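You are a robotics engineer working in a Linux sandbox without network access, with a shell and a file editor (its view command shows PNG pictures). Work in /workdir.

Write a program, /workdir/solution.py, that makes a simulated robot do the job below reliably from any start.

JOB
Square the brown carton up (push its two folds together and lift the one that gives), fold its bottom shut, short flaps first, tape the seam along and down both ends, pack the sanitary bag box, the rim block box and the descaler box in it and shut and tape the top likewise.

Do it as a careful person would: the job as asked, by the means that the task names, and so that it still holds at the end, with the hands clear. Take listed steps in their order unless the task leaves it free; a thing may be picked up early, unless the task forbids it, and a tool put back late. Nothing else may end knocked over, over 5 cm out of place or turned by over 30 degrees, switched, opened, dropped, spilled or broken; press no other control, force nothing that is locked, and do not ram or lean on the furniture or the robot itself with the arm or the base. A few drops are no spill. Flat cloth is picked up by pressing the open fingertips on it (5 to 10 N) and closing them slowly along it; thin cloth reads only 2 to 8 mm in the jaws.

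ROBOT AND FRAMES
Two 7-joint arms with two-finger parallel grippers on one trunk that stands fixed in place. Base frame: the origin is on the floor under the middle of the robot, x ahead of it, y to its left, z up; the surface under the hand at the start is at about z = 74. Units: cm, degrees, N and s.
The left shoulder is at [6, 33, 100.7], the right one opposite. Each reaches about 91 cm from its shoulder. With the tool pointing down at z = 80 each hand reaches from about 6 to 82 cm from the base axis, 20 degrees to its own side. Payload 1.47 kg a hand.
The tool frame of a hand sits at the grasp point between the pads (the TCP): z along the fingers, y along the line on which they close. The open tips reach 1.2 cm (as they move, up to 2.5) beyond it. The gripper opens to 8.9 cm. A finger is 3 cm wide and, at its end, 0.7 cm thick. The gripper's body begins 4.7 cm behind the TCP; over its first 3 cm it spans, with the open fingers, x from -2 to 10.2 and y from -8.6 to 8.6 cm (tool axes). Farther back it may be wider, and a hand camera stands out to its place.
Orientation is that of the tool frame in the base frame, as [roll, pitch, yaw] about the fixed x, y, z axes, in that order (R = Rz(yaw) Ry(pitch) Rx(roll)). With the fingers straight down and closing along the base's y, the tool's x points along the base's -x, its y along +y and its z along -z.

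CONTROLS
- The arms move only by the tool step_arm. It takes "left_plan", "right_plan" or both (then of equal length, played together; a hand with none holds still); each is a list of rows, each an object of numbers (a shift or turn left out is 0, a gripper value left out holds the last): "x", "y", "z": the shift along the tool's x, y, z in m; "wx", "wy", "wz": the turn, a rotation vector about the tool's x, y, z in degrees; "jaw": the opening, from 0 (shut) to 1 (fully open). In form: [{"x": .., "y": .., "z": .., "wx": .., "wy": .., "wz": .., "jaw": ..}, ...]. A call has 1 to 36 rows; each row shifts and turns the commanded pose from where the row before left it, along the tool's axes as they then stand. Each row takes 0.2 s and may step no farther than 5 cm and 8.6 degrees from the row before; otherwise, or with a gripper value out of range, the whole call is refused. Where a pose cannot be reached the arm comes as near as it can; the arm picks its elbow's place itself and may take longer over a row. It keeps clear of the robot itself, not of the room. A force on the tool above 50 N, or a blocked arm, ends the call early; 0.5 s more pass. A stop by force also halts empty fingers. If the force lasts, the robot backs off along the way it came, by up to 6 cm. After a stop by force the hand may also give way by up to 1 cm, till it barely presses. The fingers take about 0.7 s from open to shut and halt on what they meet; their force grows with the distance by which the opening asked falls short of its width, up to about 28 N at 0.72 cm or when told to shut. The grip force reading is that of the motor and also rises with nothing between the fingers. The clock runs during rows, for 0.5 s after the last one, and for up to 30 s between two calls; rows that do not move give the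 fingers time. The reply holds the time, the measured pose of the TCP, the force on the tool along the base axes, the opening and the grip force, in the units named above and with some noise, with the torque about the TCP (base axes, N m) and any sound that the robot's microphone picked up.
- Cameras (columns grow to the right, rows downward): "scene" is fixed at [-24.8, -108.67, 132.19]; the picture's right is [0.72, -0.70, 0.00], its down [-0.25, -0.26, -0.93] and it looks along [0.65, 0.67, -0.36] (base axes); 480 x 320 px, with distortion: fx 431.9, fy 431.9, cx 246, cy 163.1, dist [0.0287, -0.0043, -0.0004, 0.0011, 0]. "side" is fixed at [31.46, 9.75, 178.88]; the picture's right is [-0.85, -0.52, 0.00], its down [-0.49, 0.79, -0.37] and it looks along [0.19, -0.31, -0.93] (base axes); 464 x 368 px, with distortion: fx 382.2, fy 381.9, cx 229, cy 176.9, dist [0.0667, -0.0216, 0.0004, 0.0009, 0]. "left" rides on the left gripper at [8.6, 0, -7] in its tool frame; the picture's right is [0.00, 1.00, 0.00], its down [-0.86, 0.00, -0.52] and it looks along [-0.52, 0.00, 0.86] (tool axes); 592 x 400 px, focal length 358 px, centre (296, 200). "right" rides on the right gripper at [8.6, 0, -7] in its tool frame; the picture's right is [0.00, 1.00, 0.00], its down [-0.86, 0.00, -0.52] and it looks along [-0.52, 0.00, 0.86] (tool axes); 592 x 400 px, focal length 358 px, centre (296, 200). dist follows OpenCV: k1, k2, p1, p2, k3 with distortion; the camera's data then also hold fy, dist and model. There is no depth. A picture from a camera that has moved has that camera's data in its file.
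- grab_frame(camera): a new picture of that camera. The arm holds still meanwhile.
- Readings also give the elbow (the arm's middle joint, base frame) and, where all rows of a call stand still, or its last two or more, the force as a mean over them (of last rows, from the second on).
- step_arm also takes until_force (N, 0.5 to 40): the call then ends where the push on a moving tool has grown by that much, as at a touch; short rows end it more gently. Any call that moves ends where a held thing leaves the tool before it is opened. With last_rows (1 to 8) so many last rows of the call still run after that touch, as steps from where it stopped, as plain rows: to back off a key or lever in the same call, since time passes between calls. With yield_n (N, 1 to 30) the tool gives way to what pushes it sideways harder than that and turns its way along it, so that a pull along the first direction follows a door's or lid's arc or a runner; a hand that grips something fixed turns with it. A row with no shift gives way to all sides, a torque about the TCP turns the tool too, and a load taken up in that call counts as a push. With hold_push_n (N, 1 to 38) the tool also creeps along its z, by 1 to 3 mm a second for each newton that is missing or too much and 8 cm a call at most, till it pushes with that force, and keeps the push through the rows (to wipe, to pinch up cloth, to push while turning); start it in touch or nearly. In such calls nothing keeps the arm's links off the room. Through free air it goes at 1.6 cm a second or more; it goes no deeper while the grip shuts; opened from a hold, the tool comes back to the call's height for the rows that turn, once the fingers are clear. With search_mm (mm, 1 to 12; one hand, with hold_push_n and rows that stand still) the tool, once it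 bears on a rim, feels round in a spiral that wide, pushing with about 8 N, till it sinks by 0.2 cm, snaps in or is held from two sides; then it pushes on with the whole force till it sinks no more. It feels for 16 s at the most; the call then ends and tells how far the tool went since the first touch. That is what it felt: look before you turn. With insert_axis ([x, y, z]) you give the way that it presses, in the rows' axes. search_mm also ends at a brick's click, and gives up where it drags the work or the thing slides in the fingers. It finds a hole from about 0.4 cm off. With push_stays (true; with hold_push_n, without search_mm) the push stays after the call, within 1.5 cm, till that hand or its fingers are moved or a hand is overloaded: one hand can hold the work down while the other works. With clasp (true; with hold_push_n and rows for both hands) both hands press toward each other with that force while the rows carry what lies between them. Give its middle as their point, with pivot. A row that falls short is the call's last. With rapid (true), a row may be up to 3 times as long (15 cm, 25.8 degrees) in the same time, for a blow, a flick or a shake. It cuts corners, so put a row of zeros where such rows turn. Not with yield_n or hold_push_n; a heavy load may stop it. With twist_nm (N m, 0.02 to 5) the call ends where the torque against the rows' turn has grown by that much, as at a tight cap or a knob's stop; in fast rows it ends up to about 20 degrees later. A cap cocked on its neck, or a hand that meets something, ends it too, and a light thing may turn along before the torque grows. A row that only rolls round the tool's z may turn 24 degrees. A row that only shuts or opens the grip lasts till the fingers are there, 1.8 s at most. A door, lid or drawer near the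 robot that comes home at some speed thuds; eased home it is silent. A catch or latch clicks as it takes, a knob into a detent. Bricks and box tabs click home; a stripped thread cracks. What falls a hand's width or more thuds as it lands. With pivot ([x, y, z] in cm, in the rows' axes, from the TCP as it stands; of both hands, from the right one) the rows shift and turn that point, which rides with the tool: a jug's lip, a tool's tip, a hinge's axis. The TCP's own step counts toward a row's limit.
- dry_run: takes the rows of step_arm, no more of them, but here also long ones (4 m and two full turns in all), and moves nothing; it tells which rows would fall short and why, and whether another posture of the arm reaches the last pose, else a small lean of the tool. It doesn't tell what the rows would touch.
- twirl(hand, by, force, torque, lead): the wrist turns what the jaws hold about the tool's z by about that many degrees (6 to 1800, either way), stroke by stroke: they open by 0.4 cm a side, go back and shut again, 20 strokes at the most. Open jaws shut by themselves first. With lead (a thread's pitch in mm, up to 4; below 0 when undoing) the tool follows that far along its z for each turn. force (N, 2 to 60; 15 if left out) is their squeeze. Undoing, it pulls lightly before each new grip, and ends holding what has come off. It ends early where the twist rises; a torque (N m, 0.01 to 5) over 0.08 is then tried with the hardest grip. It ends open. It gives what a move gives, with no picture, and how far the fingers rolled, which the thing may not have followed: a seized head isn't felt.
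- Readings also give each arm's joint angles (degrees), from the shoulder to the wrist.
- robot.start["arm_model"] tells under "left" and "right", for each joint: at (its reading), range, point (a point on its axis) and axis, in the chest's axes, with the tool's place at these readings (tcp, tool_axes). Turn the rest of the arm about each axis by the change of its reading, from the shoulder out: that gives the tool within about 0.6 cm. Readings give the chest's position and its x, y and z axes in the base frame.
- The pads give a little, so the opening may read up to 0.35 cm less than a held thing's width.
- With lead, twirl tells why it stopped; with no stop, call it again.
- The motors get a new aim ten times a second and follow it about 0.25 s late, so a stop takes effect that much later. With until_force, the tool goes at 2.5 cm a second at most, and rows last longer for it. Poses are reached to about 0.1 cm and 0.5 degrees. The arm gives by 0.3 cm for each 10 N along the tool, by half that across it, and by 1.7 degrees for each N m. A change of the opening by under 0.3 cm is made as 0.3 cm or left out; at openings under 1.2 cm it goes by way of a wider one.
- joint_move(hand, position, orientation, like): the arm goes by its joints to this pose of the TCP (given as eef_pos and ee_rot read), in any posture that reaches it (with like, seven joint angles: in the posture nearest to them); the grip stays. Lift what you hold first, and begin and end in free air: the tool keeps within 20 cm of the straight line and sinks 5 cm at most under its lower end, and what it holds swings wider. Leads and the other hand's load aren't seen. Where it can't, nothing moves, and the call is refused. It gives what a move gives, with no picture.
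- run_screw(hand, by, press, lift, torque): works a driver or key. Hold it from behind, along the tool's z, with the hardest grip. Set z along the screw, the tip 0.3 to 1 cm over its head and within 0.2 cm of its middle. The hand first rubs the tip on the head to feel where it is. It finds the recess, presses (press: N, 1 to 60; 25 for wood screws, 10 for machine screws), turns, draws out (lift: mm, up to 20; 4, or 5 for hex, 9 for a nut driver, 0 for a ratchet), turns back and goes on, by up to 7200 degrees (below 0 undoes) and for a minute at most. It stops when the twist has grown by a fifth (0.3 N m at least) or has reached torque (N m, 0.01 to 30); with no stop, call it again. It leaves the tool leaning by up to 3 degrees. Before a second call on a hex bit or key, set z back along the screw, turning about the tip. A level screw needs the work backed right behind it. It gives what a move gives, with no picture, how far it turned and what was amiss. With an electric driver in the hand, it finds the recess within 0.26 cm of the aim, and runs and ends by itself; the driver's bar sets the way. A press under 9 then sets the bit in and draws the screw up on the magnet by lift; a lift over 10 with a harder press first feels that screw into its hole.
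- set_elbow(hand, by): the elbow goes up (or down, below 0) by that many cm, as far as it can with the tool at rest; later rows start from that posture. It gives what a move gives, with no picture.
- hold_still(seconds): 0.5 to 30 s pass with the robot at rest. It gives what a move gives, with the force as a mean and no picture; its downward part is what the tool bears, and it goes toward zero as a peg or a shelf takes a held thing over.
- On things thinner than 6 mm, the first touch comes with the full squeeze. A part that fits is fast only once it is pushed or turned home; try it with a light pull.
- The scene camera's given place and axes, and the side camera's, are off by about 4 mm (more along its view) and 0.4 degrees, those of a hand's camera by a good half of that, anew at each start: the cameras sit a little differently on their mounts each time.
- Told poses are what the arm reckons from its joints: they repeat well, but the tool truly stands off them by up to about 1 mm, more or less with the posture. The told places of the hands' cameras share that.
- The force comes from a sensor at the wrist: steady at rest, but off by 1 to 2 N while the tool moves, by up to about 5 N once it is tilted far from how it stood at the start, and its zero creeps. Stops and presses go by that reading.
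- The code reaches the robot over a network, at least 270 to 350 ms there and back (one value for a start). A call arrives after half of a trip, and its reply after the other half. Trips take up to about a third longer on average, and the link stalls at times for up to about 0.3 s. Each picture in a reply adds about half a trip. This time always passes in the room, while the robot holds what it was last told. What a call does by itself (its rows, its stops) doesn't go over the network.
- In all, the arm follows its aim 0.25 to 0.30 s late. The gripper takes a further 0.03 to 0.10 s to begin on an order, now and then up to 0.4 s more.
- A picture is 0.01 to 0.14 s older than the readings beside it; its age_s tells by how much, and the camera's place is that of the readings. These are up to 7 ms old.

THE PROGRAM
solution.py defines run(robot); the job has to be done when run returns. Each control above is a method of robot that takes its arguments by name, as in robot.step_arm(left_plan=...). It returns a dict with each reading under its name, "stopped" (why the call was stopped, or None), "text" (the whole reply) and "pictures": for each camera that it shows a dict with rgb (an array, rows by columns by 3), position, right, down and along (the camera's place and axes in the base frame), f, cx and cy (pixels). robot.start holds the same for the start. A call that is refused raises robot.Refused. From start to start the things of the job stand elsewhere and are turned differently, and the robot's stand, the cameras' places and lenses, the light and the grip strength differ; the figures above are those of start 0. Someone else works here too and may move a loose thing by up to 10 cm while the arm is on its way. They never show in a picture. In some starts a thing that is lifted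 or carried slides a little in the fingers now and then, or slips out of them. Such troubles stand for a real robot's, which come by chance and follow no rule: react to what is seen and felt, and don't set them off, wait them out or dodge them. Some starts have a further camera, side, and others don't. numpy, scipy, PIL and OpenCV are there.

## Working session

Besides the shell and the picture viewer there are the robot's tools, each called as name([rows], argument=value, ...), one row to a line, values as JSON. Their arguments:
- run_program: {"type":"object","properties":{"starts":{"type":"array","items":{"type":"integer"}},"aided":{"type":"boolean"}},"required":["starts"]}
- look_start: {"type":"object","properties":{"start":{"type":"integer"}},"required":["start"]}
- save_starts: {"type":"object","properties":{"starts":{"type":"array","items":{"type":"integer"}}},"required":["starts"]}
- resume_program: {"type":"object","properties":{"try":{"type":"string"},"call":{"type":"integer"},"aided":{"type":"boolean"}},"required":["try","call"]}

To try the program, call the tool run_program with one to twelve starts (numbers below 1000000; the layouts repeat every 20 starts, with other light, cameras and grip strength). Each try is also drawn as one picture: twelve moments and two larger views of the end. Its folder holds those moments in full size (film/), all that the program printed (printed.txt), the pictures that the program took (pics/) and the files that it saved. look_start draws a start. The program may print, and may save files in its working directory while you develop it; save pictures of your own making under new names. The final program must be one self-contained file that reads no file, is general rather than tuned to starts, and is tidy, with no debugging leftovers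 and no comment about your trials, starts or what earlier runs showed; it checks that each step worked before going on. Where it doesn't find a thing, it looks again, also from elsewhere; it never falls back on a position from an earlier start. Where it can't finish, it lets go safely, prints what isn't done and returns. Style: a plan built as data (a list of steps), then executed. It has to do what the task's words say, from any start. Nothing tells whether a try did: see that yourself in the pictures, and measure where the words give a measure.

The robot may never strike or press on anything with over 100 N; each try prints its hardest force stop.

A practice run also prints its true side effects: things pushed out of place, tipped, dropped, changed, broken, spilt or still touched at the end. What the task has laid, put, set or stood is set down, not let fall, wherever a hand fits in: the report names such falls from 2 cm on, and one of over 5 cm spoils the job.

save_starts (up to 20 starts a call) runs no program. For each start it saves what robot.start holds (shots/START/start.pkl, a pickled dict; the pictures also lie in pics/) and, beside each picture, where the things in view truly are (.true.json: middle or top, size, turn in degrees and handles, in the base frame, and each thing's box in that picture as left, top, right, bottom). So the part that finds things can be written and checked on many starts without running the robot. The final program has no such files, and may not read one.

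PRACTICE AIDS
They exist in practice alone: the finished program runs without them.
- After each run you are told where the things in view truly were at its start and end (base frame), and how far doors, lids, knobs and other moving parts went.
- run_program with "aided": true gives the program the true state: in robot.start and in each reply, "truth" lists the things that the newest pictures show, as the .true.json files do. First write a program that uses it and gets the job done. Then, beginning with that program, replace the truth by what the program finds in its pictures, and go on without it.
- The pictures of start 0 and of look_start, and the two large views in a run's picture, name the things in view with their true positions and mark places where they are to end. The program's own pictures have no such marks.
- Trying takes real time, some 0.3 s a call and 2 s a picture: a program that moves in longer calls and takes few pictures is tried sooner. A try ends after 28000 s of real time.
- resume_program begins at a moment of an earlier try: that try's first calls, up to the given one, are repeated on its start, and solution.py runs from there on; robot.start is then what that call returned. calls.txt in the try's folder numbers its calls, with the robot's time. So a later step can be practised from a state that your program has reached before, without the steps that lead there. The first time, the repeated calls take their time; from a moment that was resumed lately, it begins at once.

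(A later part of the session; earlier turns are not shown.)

```bash
cd /workdir; sed -n 1,330p steps.py
```

```text
# ---------------------------------------------------------------- the job

class Job:
    """The robot, and where the things were last seen."""

    def __init__(self, robot):
        self.arms = Arms(robot, robot.start['arm_model'])
        self.eyes = Eyes(robot, self.arms)
        self.box = self.gun = self.gun_place = self.gun_grasp = self.best_spot = self.spot = self.taken_at = None
        self.goods = {}

    def see_carton(self, expected=None, hands=HANDS):
        """Looks where and how the carton is."""
        expected = expected or self.box
        stances = ('flat', 'lying', 'standing') + (('upright',) if expected and expected.stance in ('standing', 'upright') else ())
        point = expected.middle if expected else vec(45, -20, TABLE)
        self.box = self.eyes.seek('carton', lambda views: spot_carton(views, expected, stances), point, hands)
        self.saw()  #D
        return self.box

    def see_good(self, name):
        point = self.goods[name].middle if name in self.goods else vec(46, 10, TABLE)
        self.goods[name] = self.eyes.seek(name, lambda views: spot_good(views, name), point, ['left'], 0)
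        return self.goods[name]

    def see_gun(self):
        point = self.gun.middle if self.gun else vec(48, -50, TABLE)
        self.gun = self.eyes.seek('tape gun', spot_gun, point, ['right'], 0)
        return self.gun

    def let_go(self):
        """Sets down what the hands carry, frees them and lifts them clear."""
        arms = self.arms
        arms.wait()
        arms.aim = {h: arms.pose(h) for h in HANDS}
        if self.gun_grasp and arms.opening('right') > 1.2:
            arms.go(step=1.5, right=shifted(arms.aim['right'], 14 * UP))
            put_gun_back(self)
        elif self.taken_at and arms.opening('left') > 2 and arms.reply['left_grasp_force'] > 3:
            high = [(at_height(pose[0], 26), pose[1], None) for pose in (arms.aim['left'], self.taken_at)]
            arms.go(step=3, left=high)
            arms.go(touch=4, left=self.taken_at)
        elif arms.laden and not self.gun_grasp and not self.taken_at:
            arms.go(touch=3, **{h: shifted(arms.aim[h], -5 * UP) for h in arms.laden})
        arms.laden.clear()
        self.gun_grasp = self.taken_at = None
        arms.grip(**{h: np.clip((arms.opening(h) + 0.8) / 8.9, 0.4, 1) for h in HANDS})
        back = {h: shifted(arms.aim[h], -3 * arms.aim[h][1][:, 2]) for h in HANDS}
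        arms.go(step=2, **{h: [pose, shifted(pose, max(0, TABLE + 38 - pose[0][2]) * UP)] for h, pose in back.items()})


def check(condition, trouble):
    if not condition:
        raise Trouble(trouble)


def survey(job):
    """Finds the things, and from views with the hands turned three ways, how the cameras sit."""
    eyes = job.eyes
    places = {'left': vec(46, 10, TABLE), 'right': vec(50, -46, TABLE)}
    outward = {'left': heading(90), 'right': heading(270)}
    turned = eyes.look_from(**{h: camera_pose(places[h] + 48 * UP, -UP, outward[h]) for h in HANDS})
    ahead = eyes.look_from(**{h: camera_pose(places[h] + 56 * UP, -UP, vec(-1, 0, 0)) for h in HANDS})
    job.goods = {name: spot_good([turned[0], ahead[0]], name) or job.see_good(name) for name in GOODS}
    job.gun = spot_gun([turned[1], ahead[1]]) or job.see_gun()
    flat = spot_carton(turned + ahead, None, ['flat']) or job.see_carton()
    marks = {'left': np.mean([good.middle for good in job.goods.values()], 0), 'right': job.gun.point(HUB)}
    near = eyes.look_from(**{h: (at_height(marks[h] + 2 * outward[h], 23), axes(-UP, outward[h]), 1) for h in HANDS})
    left = eyes.calibrate('left', [turned[0], ahead[0], near[0]], list(job.goods.values()))
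    right = eyes.calibrate('right', [turned[1], ahead[1], near[1]], [job.gun])
    job.goods = {name: good.refit(left, 0.5) for name, good in job.goods.items()}
    job.gun, job.box = job.gun.refit(right, 0.5), flat.refit(left + right, 0.5)
    job.best_spot = np.clip(job.box.middle[0] + 3.5, WORK_SPOT[0] - 2.5, WORK_SPOT[0]), WORK_SPOT[1]
    job.saw(left + right, True)  #D


# ---------------------------------------------------------------- squaring up

def room_around(job, places, length, width):
    """How far the goods and the tape gun are from a rectangle of that size at each of the places (x, y, yaw)."""
    bodies = [body for thing in (*job.goods.values(), job.gun) for part in thing.bodies().values() for body in part]
    points = np.vstack([np.linspace(body, np.roll(body, k, 0), 7).reshape(-1, 3) for body in bodies for k in (2, 4)])
    points = np.vstack([points, job.gun.point(ROLLER + 1.5 * CIRCLE)])
    dx, dy, (c, s) = points[:, 0] - places[:, :1], points[:, 1] - places[:, 1:2], cos_sin(places[:, 2:])
    return np.maximum(np.abs(c * dx + s * dy) - length / 2, np.abs(c * dy - s * dx) - width / 2).min(1)


def place_grid(*values):
    return np.column_stack([axis.ravel() for axis in np.meshgrid(*values)])


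def flat_place(job):
    """A place close by, within easy reach, at which the hands fit in at both folds."""
    start = vec(*job.box.middle[:2], job.box.yaw % 360)
    places = place_grid(start[0] + np.arange(-6, 3.1), start[1] + np.arange(-8, 8.1, 0.5), np.arange(258, 279, 5.0))
    room = np.minimum(room_around(job, places, 41.6, 27.2), room_around(job, places, 50, 9))
    on_way = np.min([room_around(job, start + k * (places - start), 41.6, 27.2) for k in (0.25, 0.5, 0.75)], 0)
    cost = 10 * np.maximum(0, 2 - room) + 30 * np.maximum(0, 0.8 - on_way) + np.abs(places - (*job.best_spot, 268)) @ (0.5, 0.15, 0.1)
    return places[cost.argmin()]


def free_place(job, yaws, length, width):
    """The place nearest to the work spot at which a rectangle of that size is clear of the other things."""
    places = place_grid(np.arange(40, 47.1, 0.5), np.arange(-32, -9.9, 0.5), [0])
    room = np.min([room_around(job, places + (0, 0, yaw), length, width) for yaw in yaws], 0)
    cost = 10 * np.maximum(0, 2 - room) + np.abs(places[:, :2] - job.best_spot) @ (2, 1)
    return at_height(places[cost.argmin()], 0)


def make_room(job):
    """Slides the flat carton under both hands' fingertips to where there is room at its folds."""
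    def hands(x, y, yaw, height):
        return [side_hand(vec(x, y, TABLE + height) + s * 11 * heading(yaw), s * heading(yaw + 30 * s), 0) for s in (-1, 1)]

    if job.box.stance != 'flat':
        return
    arms, start, end = job.arms, (*job.box.middle[:2], job.box.yaw % 360), flat_place(job)
    print('drag', vec(*start), end, room_around(job, end[None], 41.6, 27.2), room_around(job, end[None], 50, 9))  #D
    if np.abs(end - start) @ (1, 1, 0.3) > 1.5:
        arms.travel(**dict(zip(HANDS, hands(*start, 14))))
        arms.go(**both([hands(*start, 2.5)]))
        arms.go(step=0.5, **both([hands(*start, 0.55)]))
        job.note('pressed')  #D
        arms.go(step=1.0, swing=3, **both([hands(*k, 0.55) for k in between([start, end], 6)]))
        arms.go(step=2.0, **both([hands(*end, 8)]))
    flat = job.see_carton(flat_carton(*end))
    check(flat.stance == 'flat' and np.abs(vec(*flat.middle[:2], flat.yaw % 360) - end) @ (1, 1, 0.3) < 3,
          'the flat carton did not come to its place')


def push_folds(job):
    """Pushes the folds together, lifts the left one, and lets the opened carton down on its front wall."""
    if job.box.stance != 'flat':
        return
    arms, e = job.arms, job.box.e
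    apex = at_height(job.box.middle, 0) + (LONG - SHORT) / 2 * e

    def hands(front, right, squeeze, lean, lift=0.0):
        (cf, sf), (cr, sr) = cos_sin(front), cos_sin(right)
        skin = BOARD * max(sf, sr) - squeeze
        return (side_hand(apex - (24 * cf + skin) * e + max(0.2 + lift, 24 * sf - 2.6) * UP, -e, lean),
                side_hand(apex + (17 * cr + skin) * e + max(0.2, 17 * sr - 2.6) * UP, e, lean))

    arms.travel(**dict(zip(HANDS, [shifted(pose, 14 * UP, 0.55) for pose in hands(0, 0, -1, 0)])))
    arms.go(**both([[shifted(pose, 6 * UP) for pose in hands(0, 0, -1, 0)]]))
    check(not arms.go(touch=8, **both([hands(0, 0, -1, 0)])), 'a hand met something beside a fold')
    arms.go(step=0.5, **both([hands(0, 0, 0.5, 0)]))
    job.note('touch')  #D
    arms.go(step=0.4, **both([hands(0, 0, 0.6, 0, 2), hands(0, 0, 1.6, 0, 2)]))
    job.note('crack')  #D
    opening = [(5, 0, 1.5, 0, 2), (12, 8, 1.3, 0, 2), (22, 22, 0.6, 3, 2), (35, 40, 0.3, 10, 2), (48, 60, 0.2, 16, 2)]
    laying = [opening[-1], (32, 58, 0.2, 14, 0), (16, 54, 0.2, 10, 0), (5, 50, 0, 5, 0), (0, 42, -0.5, 3, 0), (0, 25, -1, 3, 0)]
    arms.go(**both([hands(*k) for k in between(opening, 8)]))
    job.note('open')  #D
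    arms.wait(3)
    arms.go(**both([hands(*k) for k in between(laying, 7)]))
    arms.go(**{h: shifted(arms.aim[h], 20 * UP) for h in HANDS})
    box = job.see_carton(Carton('lying', *(apex - 6 * e)[:2], job.box.yaw, 45))
    check(box.stance != 'flat' and box.angle > 25, 'the carton did not open')


def stand_up(job):
    """Takes the lying carton by the upper flap that faces the robot and stands it on its far end."""
    def hand(pitch, point, jaw):
        c, s = cos_sin(wrap(box.yaw - 232))
        return point, axes(c * turn(e, -pitch) @ -box.near + s * e, e), jaw

    arms, box, e = job.arms, job.box, job.box.e
    if box.stance != 'lying':
        return
    foot = free_place(job, [box.yaw], LONG + SHORT * cos_sin(box.angle)[0], SHORT) - 3 * heading(0)
    grasp = hand(12, box.point(0, 1, REACH - 0.6) - 3.5 * e, 0.7)
    way = []
    for k in np.linspace(0, 1, 16)[1:]:
        height = np.interp(k, [0, 0.15, 0.5, 0.75, 1], [box.middle[2] - TABLE, 11, 15.5, 16.5, 15.5])
        centre = at_height(box.middle + (foot - box.middle) * k, height)
        way.append(hand(12 + 93 * k, centre + turn(e, -90 * k) @ (grasp[0] - box.middle), 0))
    before = shifted(grasp, -7 * grasp[1][:, 2], 0.7)
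    arms.swing('left', shifted(before, 22 * UP), [before, grasp, *way])
    arms.go(left=before)
    arms.go(step=1.5, left=grasp)
    arms.grip(left=0)
    job.note('pinched')  #D
    check(arms.opening('left') > 0.15, 'the fingers missed the flap')
    arms.laden.add('left')
    arms.go(step=2.5, swing=5, left=way)
    job.note('turned')  #D
    arms.go(step=0.6, swing=4, left=hand(92, way[-1][0] - 1.7 * UP, 0))
    arms.laden.clear()
    arms.grip(left=0.6)
    arms.go(left=shifted(arms.aim['left'], 6 * UP - 4 * arms.aim['left'][1][:, 2]))
    box = job.see_carton(Carton('standing', *(foot + 1.5 * (e + box.near))[:2], box.yaw, box.angle + 10))
    check(box.stance == 'standing', 'the carton does not stand')


def square_up(job):
    """Holds the standing carton by its short flaps, works its creases past square and sets it down square."""
    def hands(x, y, yaw, angle, height, jaw=None):
        frame = axes(-UP, heading(yaw + angle))
        return [(vec(x, y, TABLE + height) + s * LONG / 2 * heading(yaw), frame, jaw) for s in (-1, 1)]

    arms, box = job.arms, job.box
    job.spot = free_place(job, SEAM_YAW + np.arange(0, 31, 10), LONG + 1, SHORT + 2)
    start = (*box.middle[:2], box.yaw % 360, box.angle)
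    end = (*job.spot[:2], SEAM_YAW)
    past = 135 if box.angle < 90 else 55
    arms.travel(**dict(zip(HANDS, hands(*start, 33, 0.6))))
    arms.go(step=2, **both([hands(*start, 25.4)]))
    arms.grip(left=0, right=0)
    job.note('pinch')  #D
    check(min(map(arms.opening, HANDS)) > 0.15, 'the fingers missed a short flap')
    arms.laden.update(HANDS)
    keys = [(*start, 25.4), (*start, 26.4), (*start[:3], past, 26.4)]
    arms.go(swing=5, **both([hands(*k) for k in between(keys, 12)]))
    arms.wait(1)
    job.note('over')  #D
    arms.go(swing=5, **both([hands(*k) for k in between([keys[-1], (*start[:3], 90, 26.4), (*end, 90, 26.4)], 7)]))
    arms.go(step=0.5, **both([hands(*end, 90, 25.35)]))
    arms.laden.clear()
    arms.grip(left=0.5, right=0.5)
    arms.go(**both([hands(*end, 90, 33)]))
    box = job.see_carton(Carton('standing', *end))
    check(box.stance == 'standing' and abs(box.angle - 90) < 6, 'the carton is not square')


# ---------------------------------------------------------------- shutting and taping

def on_flap(hinge, out, angle, radius):
    """A point on a flap's outer face, when it is folded in by that angle."""
    c, s = cos_sin(angle)
    return hinge + radius * (c * UP - s * out) + 0.2 * (c * out + s * UP)


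def fold_hand(hinge, out, angle, lean=15):
    """A shut hand, nearly upright, that holds a flap at that angle."""
    if angle <= 90 - lean:
        return side_hand(on_flap(hinge, out, angle, 7.3), out, lean, jaw=0)
    pose = side_hand(on_flap(hinge, out, angle, 4.3), out, lean, jaw=0)
    return shifted(pose, -3 * pose[1][:, 0], 0)


def seam_hand(box, along, across, height):
    """The left hand, reaching in low from the robot's side to press on the shut flaps."""
    return low_hand(box.rim(along, across, height), box.near, 66)


def fold_short_flaps(job):
    """Folds both short flaps in past level, so that they stay nearly shut."""
    def hands(angle, lift=0.0):
        return [shifted(fold_hand(box.rim(s * LONG / 2, 0, -BOARD), s * box.e, angle), lift * UP, 0) for s in (-1, 1)]

    arms, box = job.arms, job.box
    arms.travel(**dict(zip(HANDS, hands(-20, 7))))
    arms.go(step=2, **both([hands(a) for a in np.linspace(-20, 122, 21)]))
    job.note('creased')  #D
    arms.wait(6)
    arms.go(step=2, **both([hands(a) for a in np.linspace(122, 66, 9)] + [hands(60, 10)]))
    box = job.see_carton(box.folded(box.flaps[0], 65, box.flaps[2], 65))
    check(min(box.flaps[1::2]) > 35, 'a short flap stands up')


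def fold_long_flaps(job):
    """The right hand keeps both short flaps down till the left has turned the near long flap over them.
    Then it folds the far one, and the left hand takes over both at the seam."""
    arms, box = job.arms, job.box
    e, near, near_rest, far_rest = box.e, box.near, max(box.flaps[0], 0.6 * box.flaps[0]), box.flaps[2]

    def keeper(height, back=0.0):
        return low_hand(box.rim(-5.3 + back, -2.8, height), e, 66)

    def pincher(angle, back=0.0, jaw=None):
        up = turn(e, -angle) @ UP
        return box.rim(-11.6 - back, SHORT / 2, 0) + 6.8 * up, axes(e, up), jaw

    def far_hand(angle, lift=0.0):
        return shifted(fold_hand(box.rim(-5, -SHORT / 2, 0), -near, angle), lift * UP, 0)

    def near_hand(angle, lift=0.0):
        return low_hand(on_flap(box.rim(6, SHORT / 2, 0), near, angle, 7.5) + lift * UP, near, 66)

    arms.swing('left', shifted(pincher(near_rest, 8), 14 * UP), [pincher(a) for a in np.linspace(near_rest, 60, 6)])
    arms.travel(left=shifted(pincher(near_rest, 6), 5 * UP, 0.6), right=keeper(14))
    job.q()  #D
    arms.go(step=2, left=[pincher(near_rest, 5), pincher(near_rest)], right=keeper(3.5))
    arms.grip(left=0)
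    check(arms.opening('left') > 0.15, 'the fingers missed the near flap')
    arms.go(step=0.8, right=keeper(-1.8))
    job.note('kept')  #D
    arms.go(swing=5, left=[pincher(a) for a in np.linspace(near_rest, 45, 10)])
    job.note('45')  #D
    arms.go(step=1.5, right=[keeper(2, 1), keeper(4, 4), keeper(8, 7), keeper(14, 9)])
    arms.go(swing=5, left=[pincher(a) for a in (50, 55, 60)])
    arms.travel(right=far_hand(far_rest - 20, 4.5))
    angles = [*np.linspace(far_rest - 20, 45, 10), *np.linspace(50, 90, 6)]
    arms.go(step=1.8, right=[far_hand(a) for a in angles] + [far_hand(90, -0.8)])
    job.note('far 90')  #D
    arms.grip(left=0.3)
    arms.go(step=2, left=[pincher(55, 4), shifted(pincher(50, 7), 8 * UP)])
    arms.swing('left', low_hand(box.rim(-16, 20, 20), near, 0))
    arms.swing('left', near_hand(10, 12))
    arms.go(left=near_hand(10, 4))
    job.q()  #D
    arms.go(step=1.5, left=[near_hand(a) for a in np.linspace(10, 85, 10)])
    arms.go(step=0.8, left=[seam_hand(box, *k) for k in ((8, 0.2, 0.6), (8, -0.8, 0.6), (8, -0.8, -1.1))])
    job.note('held')  #D
    arms.go(step=2, right=far_hand(90, 12))
    above = job.eyes.look_from(right=camera_pose(at_height(box.rim(0, -3, 0), 54), -UP, vec(-1, 0, 0)))
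    shut = box.folded(90, 90, 90, 90)
    check(min(job.see_carton(shut, ['right']).flaps[::2]) > 75, 'a long flap stands up')
    job.box = shut.refit(above + job.eyes.views); job.saw(above + job.eyes.views)  #D
    job.box = shut.refit(above)
    job.saw(above)  #D


def close_in(job, hand, thing, pose_over, spot, lifts, onward):
    """Comes down over a thing by stages and looks at each, in case it has been moved."""
    arms = job.arms
    for _ in range(3):
        arms.swing(hand, pose_over(thing, lifts[0]), [pose_over(thing, lift) for lift in (0, 23)] + onward)
        for lift in lifts:
            arms.go(**{hand: pose_over(thing, lift)})
            before, thing = thing, spot([job.eyes.look(hand)])
            check(thing, 'a thing is no longer where it was')
            if np.linalg.norm(thing.middle - before.middle) > 1.5 or abs(wrap(thing.yaw - before.yaw, 180)) > 12:
                break
        else:
            return thing
        arms.go(**{hand: shifted(arms.aim[hand], (lifts[0] - lift) * UP)})
```

```bash
cd /workdir; sed -n 330,605p steps.py; cat dev.py t.py; cat tt.py
```

```text
        arms.go(**{hand: shifted(arms.aim[hand], (lifts[0] - lift) * UP)})
    raise Trouble('a thing does not stay in its place')


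def over_gun(gun, grasp, lift, jaw=None):
    return shifted(gun.hand_at(grasp), lift * UP, jaw)


def take_gun(job):
    """Takes the tape gun by its handle, and looks how it sits in the hand."""
    arms = job.arms
    ready = rolling(job, GUN_GRASP, -2, 6, 25, -4)
    gun = job.gun = close_in(job, 'right', job.see_gun(), lambda gun, lift: over_gun(gun, GUN_GRASP, lift, 0.55),
                             spot_gun, (17,), [ready, rolling(job, GUN_GRASP, -15, -6, 6)])
    job.saw_thing('red tape gun', gun)  #D
    job.gun_place = job.gun_place or gun
    arms.go(step=2.5, right=over_gun(gun, GUN_GRASP, 5))
    arms.go(step=2, right=gun.hand_at(GUN_GRASP))
    arms.grip(right=0)
    check(1.5 < arms.opening('right') < 2.8, 'the fingers missed the handle')
    job.gun_grasp = GUN_GRASP
    arms.laden.add('right')
    arms.go(step=1.5, right=over_gun(gun, GUN_GRASP, 5))
    arms.go(step=3, right=over_gun(gun, GUN_GRASP, 24))
    arms.go(step=3, swing=5, right=ready)
    grasp = job.eyes.in_hand('right', gun, GUN_GRASP)
    job.inhand(grasp)  #D
    check(grasp, 'the tape gun does not sit right in the hand')
    job.gun_grasp = grasp


def rolling(job, grasp, along, height, tilt, across=0.0):
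    """The hand's pose with the roller there over the carton, and the handle tilted from upright along the seam."""
    side = -job.box.near
    ahead = turn(side, tilt) @ -UP
    frame = np.column_stack([ahead, np.cross(side, ahead), side])
    return job.gun.placed(job.box.rim(along, across, height) - frame @ ROLLER, frame).hand_at(grasp)


class Roller:
    """Leads the tape gun's roller through keys (along, height, tilt), set off by what it has felt of the carton."""

    def __init__(self, job):
        self.job, self.arms = job, job.arms
        self.offset, self.key, self.idle = np.zeros(3), None, None

    def move(self, *keys, step=0.7):
        self.key = keys[-1]
        self.arms.go(step=step, swing=4, right=[rolling(self.job, self.job.gun_grasp, *key + self.offset) for key in keys])
        self.job.roller(self.key, self.offset)  #D

    def bear(self, outward, force, stiffness):
        """Moves in or out, so as to press on the face with that force."""
        felt = (self.arms.force('right') - self.idle) @ np.array([self.job.box.e, UP]).T @ outward
        self.offset[:2] += np.clip((felt - force) / stiffness, -0.8, 0.8) * vec(*outward)
        check(np.abs(self.offset).max() < 1.5, 'the roller does not bear on the carton')
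        self.move(self.key)

    def lay(self, *keys):
        self.move(*keys)
        check('rip' in self.arms.sounds or 1, 'no tape comes off the roll')


def tape_seam(job):
    """Rolls the tape up the far end, along the seam and down the near end, and cuts it there."""
    arms, box, roller = job.arms, job.box, Roller(job)
    roller.move((-15, 3, 25), (-17, 0, 18), (-15.5, -4.9, 6), step=2.5)
    roller.idle = arms.force('right')
    job.q(); job.f0 = arms.force('right')  #D
    roller.move((-13.6, -4.9, 6), (-12, -4.9, 6))
    roller.bear((-1, 0), 7.5, 4.5)
    roller.lay((-12, -3, 8), (-12, -0.4, 8))
    roller.move((-13.2, 1, 13), (-13, 2.3, 18), (-11.6, 2.3, 18), (-11.6, 0.9, 18))
    roller.bear((0, 1), 10, 17)
    for along in (-6.5, -1):
        roller.lay((along, 0.9, 15))
        roller.bear((0, 1), 10, 18)
    arms.go(step=1.2, left=[seam_hand(box, *k) for k in ((8, -0.6, 1.6), (4, 5.5, 1.6), (4, 5.5, -1.1))])
    for key, stiffness in (((4, 0.85, 24), 15), ((8, 0.65, 36), 10), ((11.8, 0.4, 45), 8)):
        roller.lay(key)
        roller.bear((0, 1), 9, stiffness)
    roller.move((13.2, 0.7, 52), (14.2, 0.4, 58), (14, -0.6, 60), (12.2, -0.6, 60))
    roller.bear((1, 0), 8, 8)
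    roller.lay((12.2, -2.5, 60))
    roller.lay((12.2, -4.3, 60))
    for k in ((12.3, -4.3, 52), (12.4, -4.3, 46), (12.6, -4.3, 42), (13.0, -4.3, 37)): roller.move(k)  #D
    roller.move((16, -4, 40), step=1.5)
    roller.move((16, 4, 42), step=1.5)
    arms.go(step=2, left=seam_hand(box, 4, 9, 7))


def put_gun_back(job):
    arms, gun = job.arms, job.gun_place
    grasp = job.eyes.in_hand('right', gun, job.gun_grasp) or job.gun_grasp
    job.inhand(grasp)  #D
    arms.go(step=3, swing=5, right=over_gun(gun, grasp, 20))
    arms.go(step=3, right=over_gun(gun, grasp, 3))
    arms.go(step=0.5, right=gun.hand_at(grasp))
    job.note('gun down')  #D
    arms.laden.discard('right')
    job.gun, job.gun_grasp = gun, None
    arms.grip(right=0.5)
    arms.go(step=2, right=over_gun(gun, grasp, 20))


def taped(views, points):
    """The share of the points at which a view shows tape."""
    shown = []
    for view in views:
        columns, rows = np.round(view.project(points)).astype(int).T
        tape = view.evidence('tape')
        shown.append(tape[np.clip(rows, 0, tape.shape[0] - 1), np.clip(columns, 0, tape.shape[1] - 1)] > 0)
    return np.any(shown, 0).mean()


def check_seam(job):
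    box = job.see_carton(job.box.folded(90, 90, 90, 90))
    views = job.eyes.views
    seam = taped(views, np.array([box.rim(s, t, 0.2) for s in np.arange(-11, 11.1) for t in (-0.8, 0.8)]))
    ends = [taped([view], np.array([box.rim(s * 12.4, t, -z) for t in (-0.8, 0.8) for z in (1, 1.7, 2.4, 3.1)]))
            for s, view in zip((-1, 1), views)]
    print('tape', round(seam, 2), ends)  #D


# ---------------------------------------------------------------- turning over and packing

def turn_over(job):
    """Clasps the carton by its end walls and rolls it over, rocking on the fingertips as it goes."""
    def hands(x, y, height, yaw, spin, lean, gap):
        e, (c, s) = heading(yaw), cos_sin(lean)
        up = turn(e, spin) @ UP
        poses = []
        for out in (-e, e):
            frame = axes(-c * up - s * out, c * out - s * up)
            touch = vec(x, y, TABLE + height) + (LONG / 2 + BOARD / 2 + gap) * out + (0.5 if lean <= 90 else -2.5) * up
            poses.append((touch - frame @ vec(-1.5 if lean <= 90 else 1.5, 0, tip_length(0.8)), frame, 0.8))
        return poses

    def clearing(spin):
        c, s = cos_sin(spin)
        return max((REACH * c if c > 0 else -(HALF_WALL + 0.3) * c) + (SHORT / 2 + 0.2) * s + 1.5, 6 + 8.7 * s)

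    arms, box, squeeze, level = job.arms, job.box, -0.7, 260
    if box.stance == 'upright':
        return
    x, y, start, spot, rest = *box.middle[:2], box.yaw % 360, job.spot[:2], HALF_WALL + 0.3
    arms.travel(**dict(zip(HANDS, hands(x, y, REACH + 12, start, 0, 35, 4))))
    arms.go(step=3, **both([hands(x, y, REACH, start, 0, 35, gap) for gap in (3, 0.8)]))
    arms.go(step=0.4, **both([hands(x, y, REACH, start, 0, 35, squeeze)]))
    job.note('clasped')  #D
    keys = [(x, y, REACH, start, 0, 35, squeeze), (x, y, REACH + 1.5, start, 0, 35, squeeze),
            (*spot, REACH + 1.5, level, 0, 50, squeeze)]
    arms.go(step=1.5, swing=5, **both([hands(*k) for k in between(keys, 5)]))
    for part in np.split(np.linspace(5, 180, 36), 2):
        arms.go(step=2, swing=6, **both([hands(*spot, clearing(a), level, a, 50 + a * 68 / 180, squeeze) for a in part]))
        job.note('spin'); job.q()  #D
    keys = [(*spot, rest + 1.5, level, 180, 118, squeeze), (*spot, rest + 1.5, SEAM_YAW, 180, 126, squeeze)]
    arms.go(step=2, swing=4, **both([hands(*k) for k in between(keys, 5)]))
    arms.go(step=0.4, **both([hands(*spot, rest - 0.2, SEAM_YAW, 180, 126, gap) for gap in (squeeze, 0.6)]))
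    arms.go(step=3, **both([hands(*spot, rest + lift, SEAM_YAW, 180, 126, 3) for lift in (1, 18)]))
    check(job.see_carton(Carton('upright', *spot, SEAM_YAW)).stance == 'upright', 'the carton is not turned over')


def spread_long_flaps(job):
    """Bends the long flaps outward, to make room for the hand."""
    def hands(angle, lift=0.0):
        (c, s), poses = cos_sin(angle), []
        for out in (box.near, -box.near):
            inner = box.rim(0, 0, lift) + SHORT / 2 * out + 6.5 * (c * UP + s * out) + 0.3 * (s * UP - c * out)
            pose = side_hand(inner, out, 12, jaw=0)
            poses.append(shifted(pose, -3 * pose[1][:, 0], 0))
        return poses

    arms, box = job.arms, job.box
    arms.travel(**dict(zip(HANDS, hands(-12, 8))))
    job.q()  #D
    arms.go(step=1.5, **both([hands(a) for a in np.linspace(-12, 52, 9)]))
    job.note('spread')  #D
    arms.wait(2)
    arms.go(step=2, **both([hands(a) for a in (40, 25, 10)] + [hands(10, 10)]))
    box = job.see_carton(box.folded(-25, 0, -25, 0))
    check(max(box.flaps[::2]) < -14, 'the long flaps are still in the way')


def packing_hand(tip, way, jaw=None):
    """The left hand with its fingertips at tip, leaning so that camera and wrist fit between the long walls."""
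    c, s = cos_sin(14)
    frame = axes(s * way - c * UP, way)
    return tip - 2.3 * frame[:, 2], frame, jaw


def pick_up(job, name):
    """Takes a small box by its width."""
    def over(good, lift, jaw=None):
        way = heading(wrap(good.yaw + 30, 180) - 30)
        return packing_hand(at_height(good.middle, max(0.9, good.size[2] - 2.8) + lift), way, jaw)

    arms = job.arms
    good = close_in(job, 'left', job.see_good(name), lambda good, lift: over(good, lift, (good.size[1] + 1.8) / 8.9),
                    lambda views: spot_good(views, name), (22, 7), [packing_hand(job.box.rim(0, 0, 13), -job.box.near)])
    job.saw_thing(name, good)  #D
    job.goods[name], pose = good, over(good, 0)
    check(not arms.go(touch=5, left=[over(good, 5), pose]), f'the fingers met something at the {name}')
    arms.grip(left=(good.size[1] - 0.45) / 8.9)
    print('  grip', arms.reply['left_grasp_force'], arms.opening('left'))  #D
    check(arms.reply['left_grasp_force'] > 4, f'the fingers missed the {name}')
    job.taken_at = pose
    arms.laden.add('left')
    arms.go(step=3, left=over(good, 23))
    return good.grasp_of(pose)


def pack(job, name):
    """Sets a small box down crosswise in the carton and pushes it to its place."""
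    def hand(along, height, across=0.0, jaw=None):
        return packing_hand(at_height(box.rim(along, across, 0), FLOOR + height), -box.near, jaw)

    arms, box, (entry, final) = job.arms, job.box, GOODS[name][2:]
    grasp = pick_up(job, name)
    good = job.goods[name]
    _, width, height = good.size
    depth = max(0.9, height - 2.8)
    arms.travel(left=hand(entry, 23))
    seen = job.eyes.in_hand('left', good, grasp)
    job.inhand(seen, grasp, name)  #D
    check(seen, f'the {name} does not sit right in the hand')
    slid = (grasp[1].T @ (grasp[0] - seen[0]))[0]
    across = 0.3 + np.clip(slid, -0.8, 0.8)
    arms.go(step=2.5, left=[hand(entry, 21, across), hand(entry, depth + 11, across)])
    arms.go(touch=5, left=hand(entry, depth - 0.1, across))
    job.note('down')  #D
    check(arms.pose('left')[0][2] < hand(entry, depth + 1.6)[0][2], f'the {name} does not go down into the carton')
    arms.laden.clear()
    job.taken_at = None
    arms.grip(left=(width + 0.9) / 8.9)
    arms.go(step=2, left=hand(entry, height + 1.5, 0.3))
    if final != entry:
        sense = np.sign(final)
        beside, end = entry - sense * (width / 2 + 2.2), final - sense * (width / 2 + 0.8)
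        arms.go(step=2, left=hand(beside, height + 1.5, 0.3))
        arms.grip(left=0)
        arms.go(touch=5, left=hand(beside, 1.1, 0.3))
        arms.go(step=0.8, left=hand(end, 1.1, 0.3))
        job.note('pushed')  #D
        arms.go(step=2, left=hand(end - sense, 3, 0.3))
    arms.go(step=2.5, left=[shifted(arms.aim['left'], 12 * UP), hand(final / 2, 23, 0.3, 1)])
    good = spot_good([job.eyes.look('left')], name, FLOOR)
    check(good and np.all(np.abs(box.local(good.middle)) < (LONG / 2, SHORT / 2)), f'the {name} is not in the carton')
    job.saw_thing(name, good); print('  in box', box.local(good.middle), round(wrap(good.yaw - box.yaw - 90, 180)))  #D
    job.goods[name] = good


# ---------------------------------------------------------------- the plan

Step = namedtuple('Step', 'name action arguments back', defaults=((), 0))


def closing(end):
    return [Step(f'fold the short {end} flaps in', fold_short_flaps),
            Step(f'fold the long {end} flaps shut', fold_long_flaps, back=1),
            Step(f'take the tape gun for the {end}', take_gun, back=2),
            Step(f'tape the {end} seam', tape_seam, back=3),
            Step(f'put the tape gun back after the {end}', put_gun_back),
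            Step(f'check the {end} seam', check_seam)]


PLAN = [Step('find the things', survey),
        Step('make room at the folds', make_room),
        Step('push the folds together and lift the one that gives', push_folds, back=1),
        Step('stand the carton up', stand_up, back=2),
        Step('square the carton', square_up, back=3),
        *closing('bottom'),
        Step('turn the carton over', turn_over),
        Step('spread the long flaps', spread_long_flaps),
        *[Step(f'pack the {name}', pack, (name,)) for name in GOODS],
        *closing('top')]


import pickle, traceback, time
np.set_printoptions(precision=1, suppress=True, linewidth=170)
ARM_MODEL={'left': {'at': [38.24, -15.62, -1.5, 117.59, -0.4, 78.04, -143.08], 'range': [[-175.0, 175.0], [-116.0, 118.0], [-175.0, 175.0], [-3.0, 181.0], [-175.0, 175.0], [-95.0, 178.0], [-175.0, 175.0]], 'point': [[6.0, 33.0, 0.0], [6.0, 33.0, 0.0], [-0.2, 37.88, 28.22], [3.86, 34.86, 29.63], [31.98, 13.83, 30.11], [31.98, 13.83, 30.11], [38.05, 9.27, 20.4]], 'axis': [[0.0, 0.0, -1.0], [0.619, 0.7854, 0.0], [0.2115, -0.1667, -0.9631], [0.599, 0.8007, -0.0071], [-0.7825, 0.5871, 0.2075], [0.6001, 0.7999, -0.0002], [0.0004, 0.0, 1.0]], 'slides': [False, False, False, False, False, False, False], 'tcp': [38.05, 9.27, 5.42], 'tool_axes': [[-1.0, -0.0008, 0.0004], [-0.0008, 1.0, 0.0], [-0.0004, 0.0, -1.0]]}, 'right': {'at': [81.67, -28.91, -46.37, 114.3, -20.56, 86.78, -139.69], 'range': [[-175.0, 175.0], [-116.0, 118.0], [-175.0, 175.0], [-3.0, 181.0], [-175.0, 175.0], [-95.0, 178.0], [-175.0, 175.0]], 'point': [[6.0, -33.0, 0.0], [6.0, -33.0, 0.0], [3.95, -47.02, 25.65], [8.17, -44.43, 27.4], [36.31, -24.11, 32.72], [36.31, -24.11, 32.72], [42.11, -19.2, 23.02]], 'axis': [[0.0, 0.0, 1.0], [-0.9895, 0.1448, 0.0],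 [-0.07, -0.4784, 0.8754], [-0.591, 0.7268, 0.3499], [0.7612, 0.6461, -0.0562], [-0.6471, 0.7624, -0.0008], [0.0005, -0.0006, -1.0]], 'slides': [False, False, False, False, False, False, False], 'tcp': [42.11, -19.21, 8.04], 'tool_axes': [[-1.0, -0.0003, -0.0005], [-0.0003, 1.0, -0.0006], [0.0005, -0.0006, -1.0]]}}
class Spy:
    """robot wrapper that keeps the truth"""
    def __init__(s,robot):
        s.r=robot; s.T={}; s.start=dict(robot.start); s.start.setdefault('arm_model',ARM_MODEL); s.Refused=robot.Refused; s.keep(robot.start); s.n=0
    def keep(s,r):
        for t in r.get('truth') or []: s.T[t['name'].replace('brown carton ','')]=t
        if r.get('stopped') and 'left the tool' not in r['stopped']: print('   STOP',r['stopped'][:150])
        return r
    def __getattr__(s,k):
        f=getattr(s.r,k)
        def g(**kw):
            s.n+=1; r=s.keep(f(**kw))
            pickle.dump((s.n,k,kw,{a:b for a,b in r.items() if a not in ('pictures','truth')}),open('log.pkl','ab')); return r
        return g
class Dev(Job):
    def __init__(s,robot):
        s.spy=Spy(robot); Job.__init__(s,s.spy); s.f0=np.zeros(3); s.k=0
    def save(s):
        f=lambda v:('@',type(v).__name__,v.__dict__) if isinstance(v,(Solid,Carton)) else {k:f(x) for k,x in v.items()} if isinstance(v,dict) else v
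        pickle.dump(dict(job=f({k:v for k,v in s.__dict__.items() if k not in('arms','eyes','spy')}),eyes=(s.eyes.error,s.eyes.grey),arms=(s.arms.aim,s.arms.laden),T=s.spy.T),open(f'state{s.spy.n}.pkl','wb'))
    def load(s,run,n):
        def f(v):
            if isinstance(v,tuple) and len(v)==3 and isinstance(v[0],str) and v[0]=='@':
                o=object.__new__(globals()[v[1]]); o.__dict__.update(v[2])
                if 'red' in getattr(o,'shape',()): o.shape=GUN
                return o
            return {k:f(x) for k,x in v.items()} if isinstance(v,dict) else v
        d=STATE; s.__dict__.update(f(d['job'])); s.eyes.error,s.eyes.grey=d['eyes']; s.arms.aim,s.arms.laden=d['arms']; s.spy.T={**d['T'],**s.spy.T}; s.spy.n=n+1
    def true(s):
        T=s.spy.T; k=vec(*T['back wall']['centre']); f=vec(*T['brown carton']['centre']); a=-vec(*T['back wall']['axis'])
        e=vec(*T['back wall']['pivot'])-k; e=unit(e-a*(a@e))
        return (f+k)/2,bearing(e)%360,a[2],T['left wall']['now']
    def flaps(s):
        T=s.spy.T
        return ' '.join(e[0]+':'+','.join(str(int(T[f'{w} {e} flap']['now'])) if f'{w} {e} flap' in T else '?' for w in ('front','right','back','left')) for e in ('bottom','top'))
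    def state(s):
        try: m,y,az,th=s.true(); return f"C{m} e{y:.0f} az{az:.1f} th{th:.0f} {s.flaps()}"
        except KeyError: return ''
    def note(s,tag):
        A=s.arms
        print(f"  {tag} {A.reply['clock']:.0f} L{A.force('left').round().astype(int)} R{A.force('right').round().astype(int)} w{A.opening('left'):.1f},{A.opening('right'):.1f}",s.state(),A.sounds[7:60])
    def q(s): print('   q',s.arms.joints('left').round().astype(int),s.arms.joints('right').round().astype(int))
    def dump(s,tag,views,thing):
        s.k+=1
        pickle.dump(dict(views=[dict(rgb=v.rgb,place=v.place,frame=v.frame,known=np.packbits(v.known)) for v in views],grey=s.eyes.grey,T=s.spy.T),open(f'd{s.k:02d}_{tag}.pkl','wb'))
        ims=[]
        for v in views:
            im=v.rgb[...,::-1].copy(); im[v.known==0]//=2
            for bodies in thing.bodies().values():
                cv2.drawContours(im,cv2.findContours(v.outline(bodies),cv2.RETR_LIST,cv2.CHAIN_APPROX_NONE)[0],-1,(0,255,0),1)
            ims.append(im)
        cv2.imwrite(f'o{s.k:02d}_{tag}.jpg',np.hstack(ims))
    def saw(s,views=None,all=False):
        b=s.box; s.dump(b.stance,views or s.eyes.views,b)
        try: m,y,az,th=s.true(); err=f'err{(b.middle-m)[:2].round(2)} {wrap(b.yaw-y,180):.1f}'
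        except KeyError: err=''
        print(f"  saw{s.k} {b.stance} a{b.agreement:.2f} {err}",(f'th{b.angle:.0f} {b.flaps.round().astype(int)}' if b.stance!='flat' else ''),'|',s.state())
        if all:
            for n,g in (*s.goods.items(),('red tape gun',s.gun)): s.saw_thing(n,g)
    def saw_thing(s,n,g):
        t=s.spy.T.get(n)
        print(f"  {n[:8]} {g.middle} {g.yaw:.0f} a{g.agreement:.2f}",f"err{(g.middle-t['centre']).round(2)} {wrap(g.yaw-t['yaw'],180):.1f}" if t else '')
    def roller(s,key,off=''):
        A=s.arms; box=s.box; p,R,_=A.pose('right'); g=s.gun_grasp; x=p+R@g[1].T@(ROLLER-g[0])-box.rim(0,0,0); B=np.array([box.e,box.near,UP]); f=A.force('right')-s.f0
        try: m,y,az,th=s.true(); d=f'box{(B@(m-box.middle))[:2]} {wrap(y-box.yaw,180):.0f}'
        except KeyError: d=''
        t=s.spy.T.get('red tape gun'); ga=''
        if t:
            c=vec(*t['centre']); u=unit(c-vec(*t['handles'][0])); ga=f"gun{np.degrees(np.arcsin(u@box.near)):.0f}"
        print('  ',key,off[:2],'at',B@x,'F',B@f,'Ty',round(R[:,1]@A.reply['right_ft_torque'],2),'L',A.force('left')[2],d,ga,A.sounds[7:50])
    def inhand(s,g,g0=GUN_GRASP,name='red tape gun'):
        h=s.eyes.held; t=s.spy.T.get(name)
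        pitch=lambda g: np.degrees(np.arctan2(abs(g[1][0,2]),-g[1][2,2]))
        print(f'  inhand a{h.agreement:.2f}',(f'{g[0].round(2)} {pitch(g):.1f} nominal {g0[0].round(2)} {pitch(g0):.1f}' if g else None),f"err{(h.frame.T@(h.middle-t['centre'])).round(2)}" if t else '', (h.frame.T@(h.point(vec(-9.3,-1.75,0))-t['handles'][0])).round(2) if t and 'handles' in t else '')
def play(job,steps):
    for st in steps:
        print(f"## {st.name} call {job.spy.n} t={job.arms.reply['clock']:.0f}")
        try: st.action(job,*st.arguments)
        except Trouble as t:
            print('TROUBLE',t); job.note('trouble'); job.q(); job.spy.grab_frame(camera='side' if 'side' in job.spy.start['pictures'] else 'scene'); return False
        job.save()
    print('DONE',job.arms.reply['clock']); return True
def run(robot):
    job=Dev(robot); job.load(*RESUME); job.best_spot=WORK_SPOT
    if not play(job,PLAN[6:11]): return
    box=job.box
    for h,s in (('left',-1),('right',1)):
        place=box.rim(s*27,12,22); job.eyes.look_from(**{h:camera_pose(place,box.rim(s*10,0,-1)-place,vec(-1,0,0))})
from gt import *
def show(f):
    V,T=views(f)
    k=vec(*T['back wall']['centre']); fr=vec(*T['brown carton']['centre']); m=(k+fr)/2
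    up=m[2]<82; box=Carton('upright' if up else 'standing',m[0],m[1],240,90,(90,)*4).refit(V)
    print(f,box.yaw,box.agreement)
    for v,s in zip(V,(-1,1)):
        warm=v.tint*np.cos(np.radians(v.hue))
        def at(P,A=warm):
            c,r=np.round(v.project(np.array(P))).astype(int).T; return A[r.clip(0,399),c.clip(0,591)]
        for A in (warm,v.tint):
            print(' top',np.array([at([box.rim(x,t,0.2) for t in (-1,1)],A).mean()-at([box.rim(x,t,0.2) for t in (-4.5,4.5)],A).mean() for x in np.arange(-11,12,2)]),' wall',
             np.array([at([box.rim(s*12.35,t,-z) for t in (-1,0,1)],A).mean()-at([box.rim(s*12.35,t,-z) for t in (-5,-4,4,5)],A).mean() for z in (1,2,3,4,5,6,7)]))
for f in sys.argv[1:]: show(f)
```

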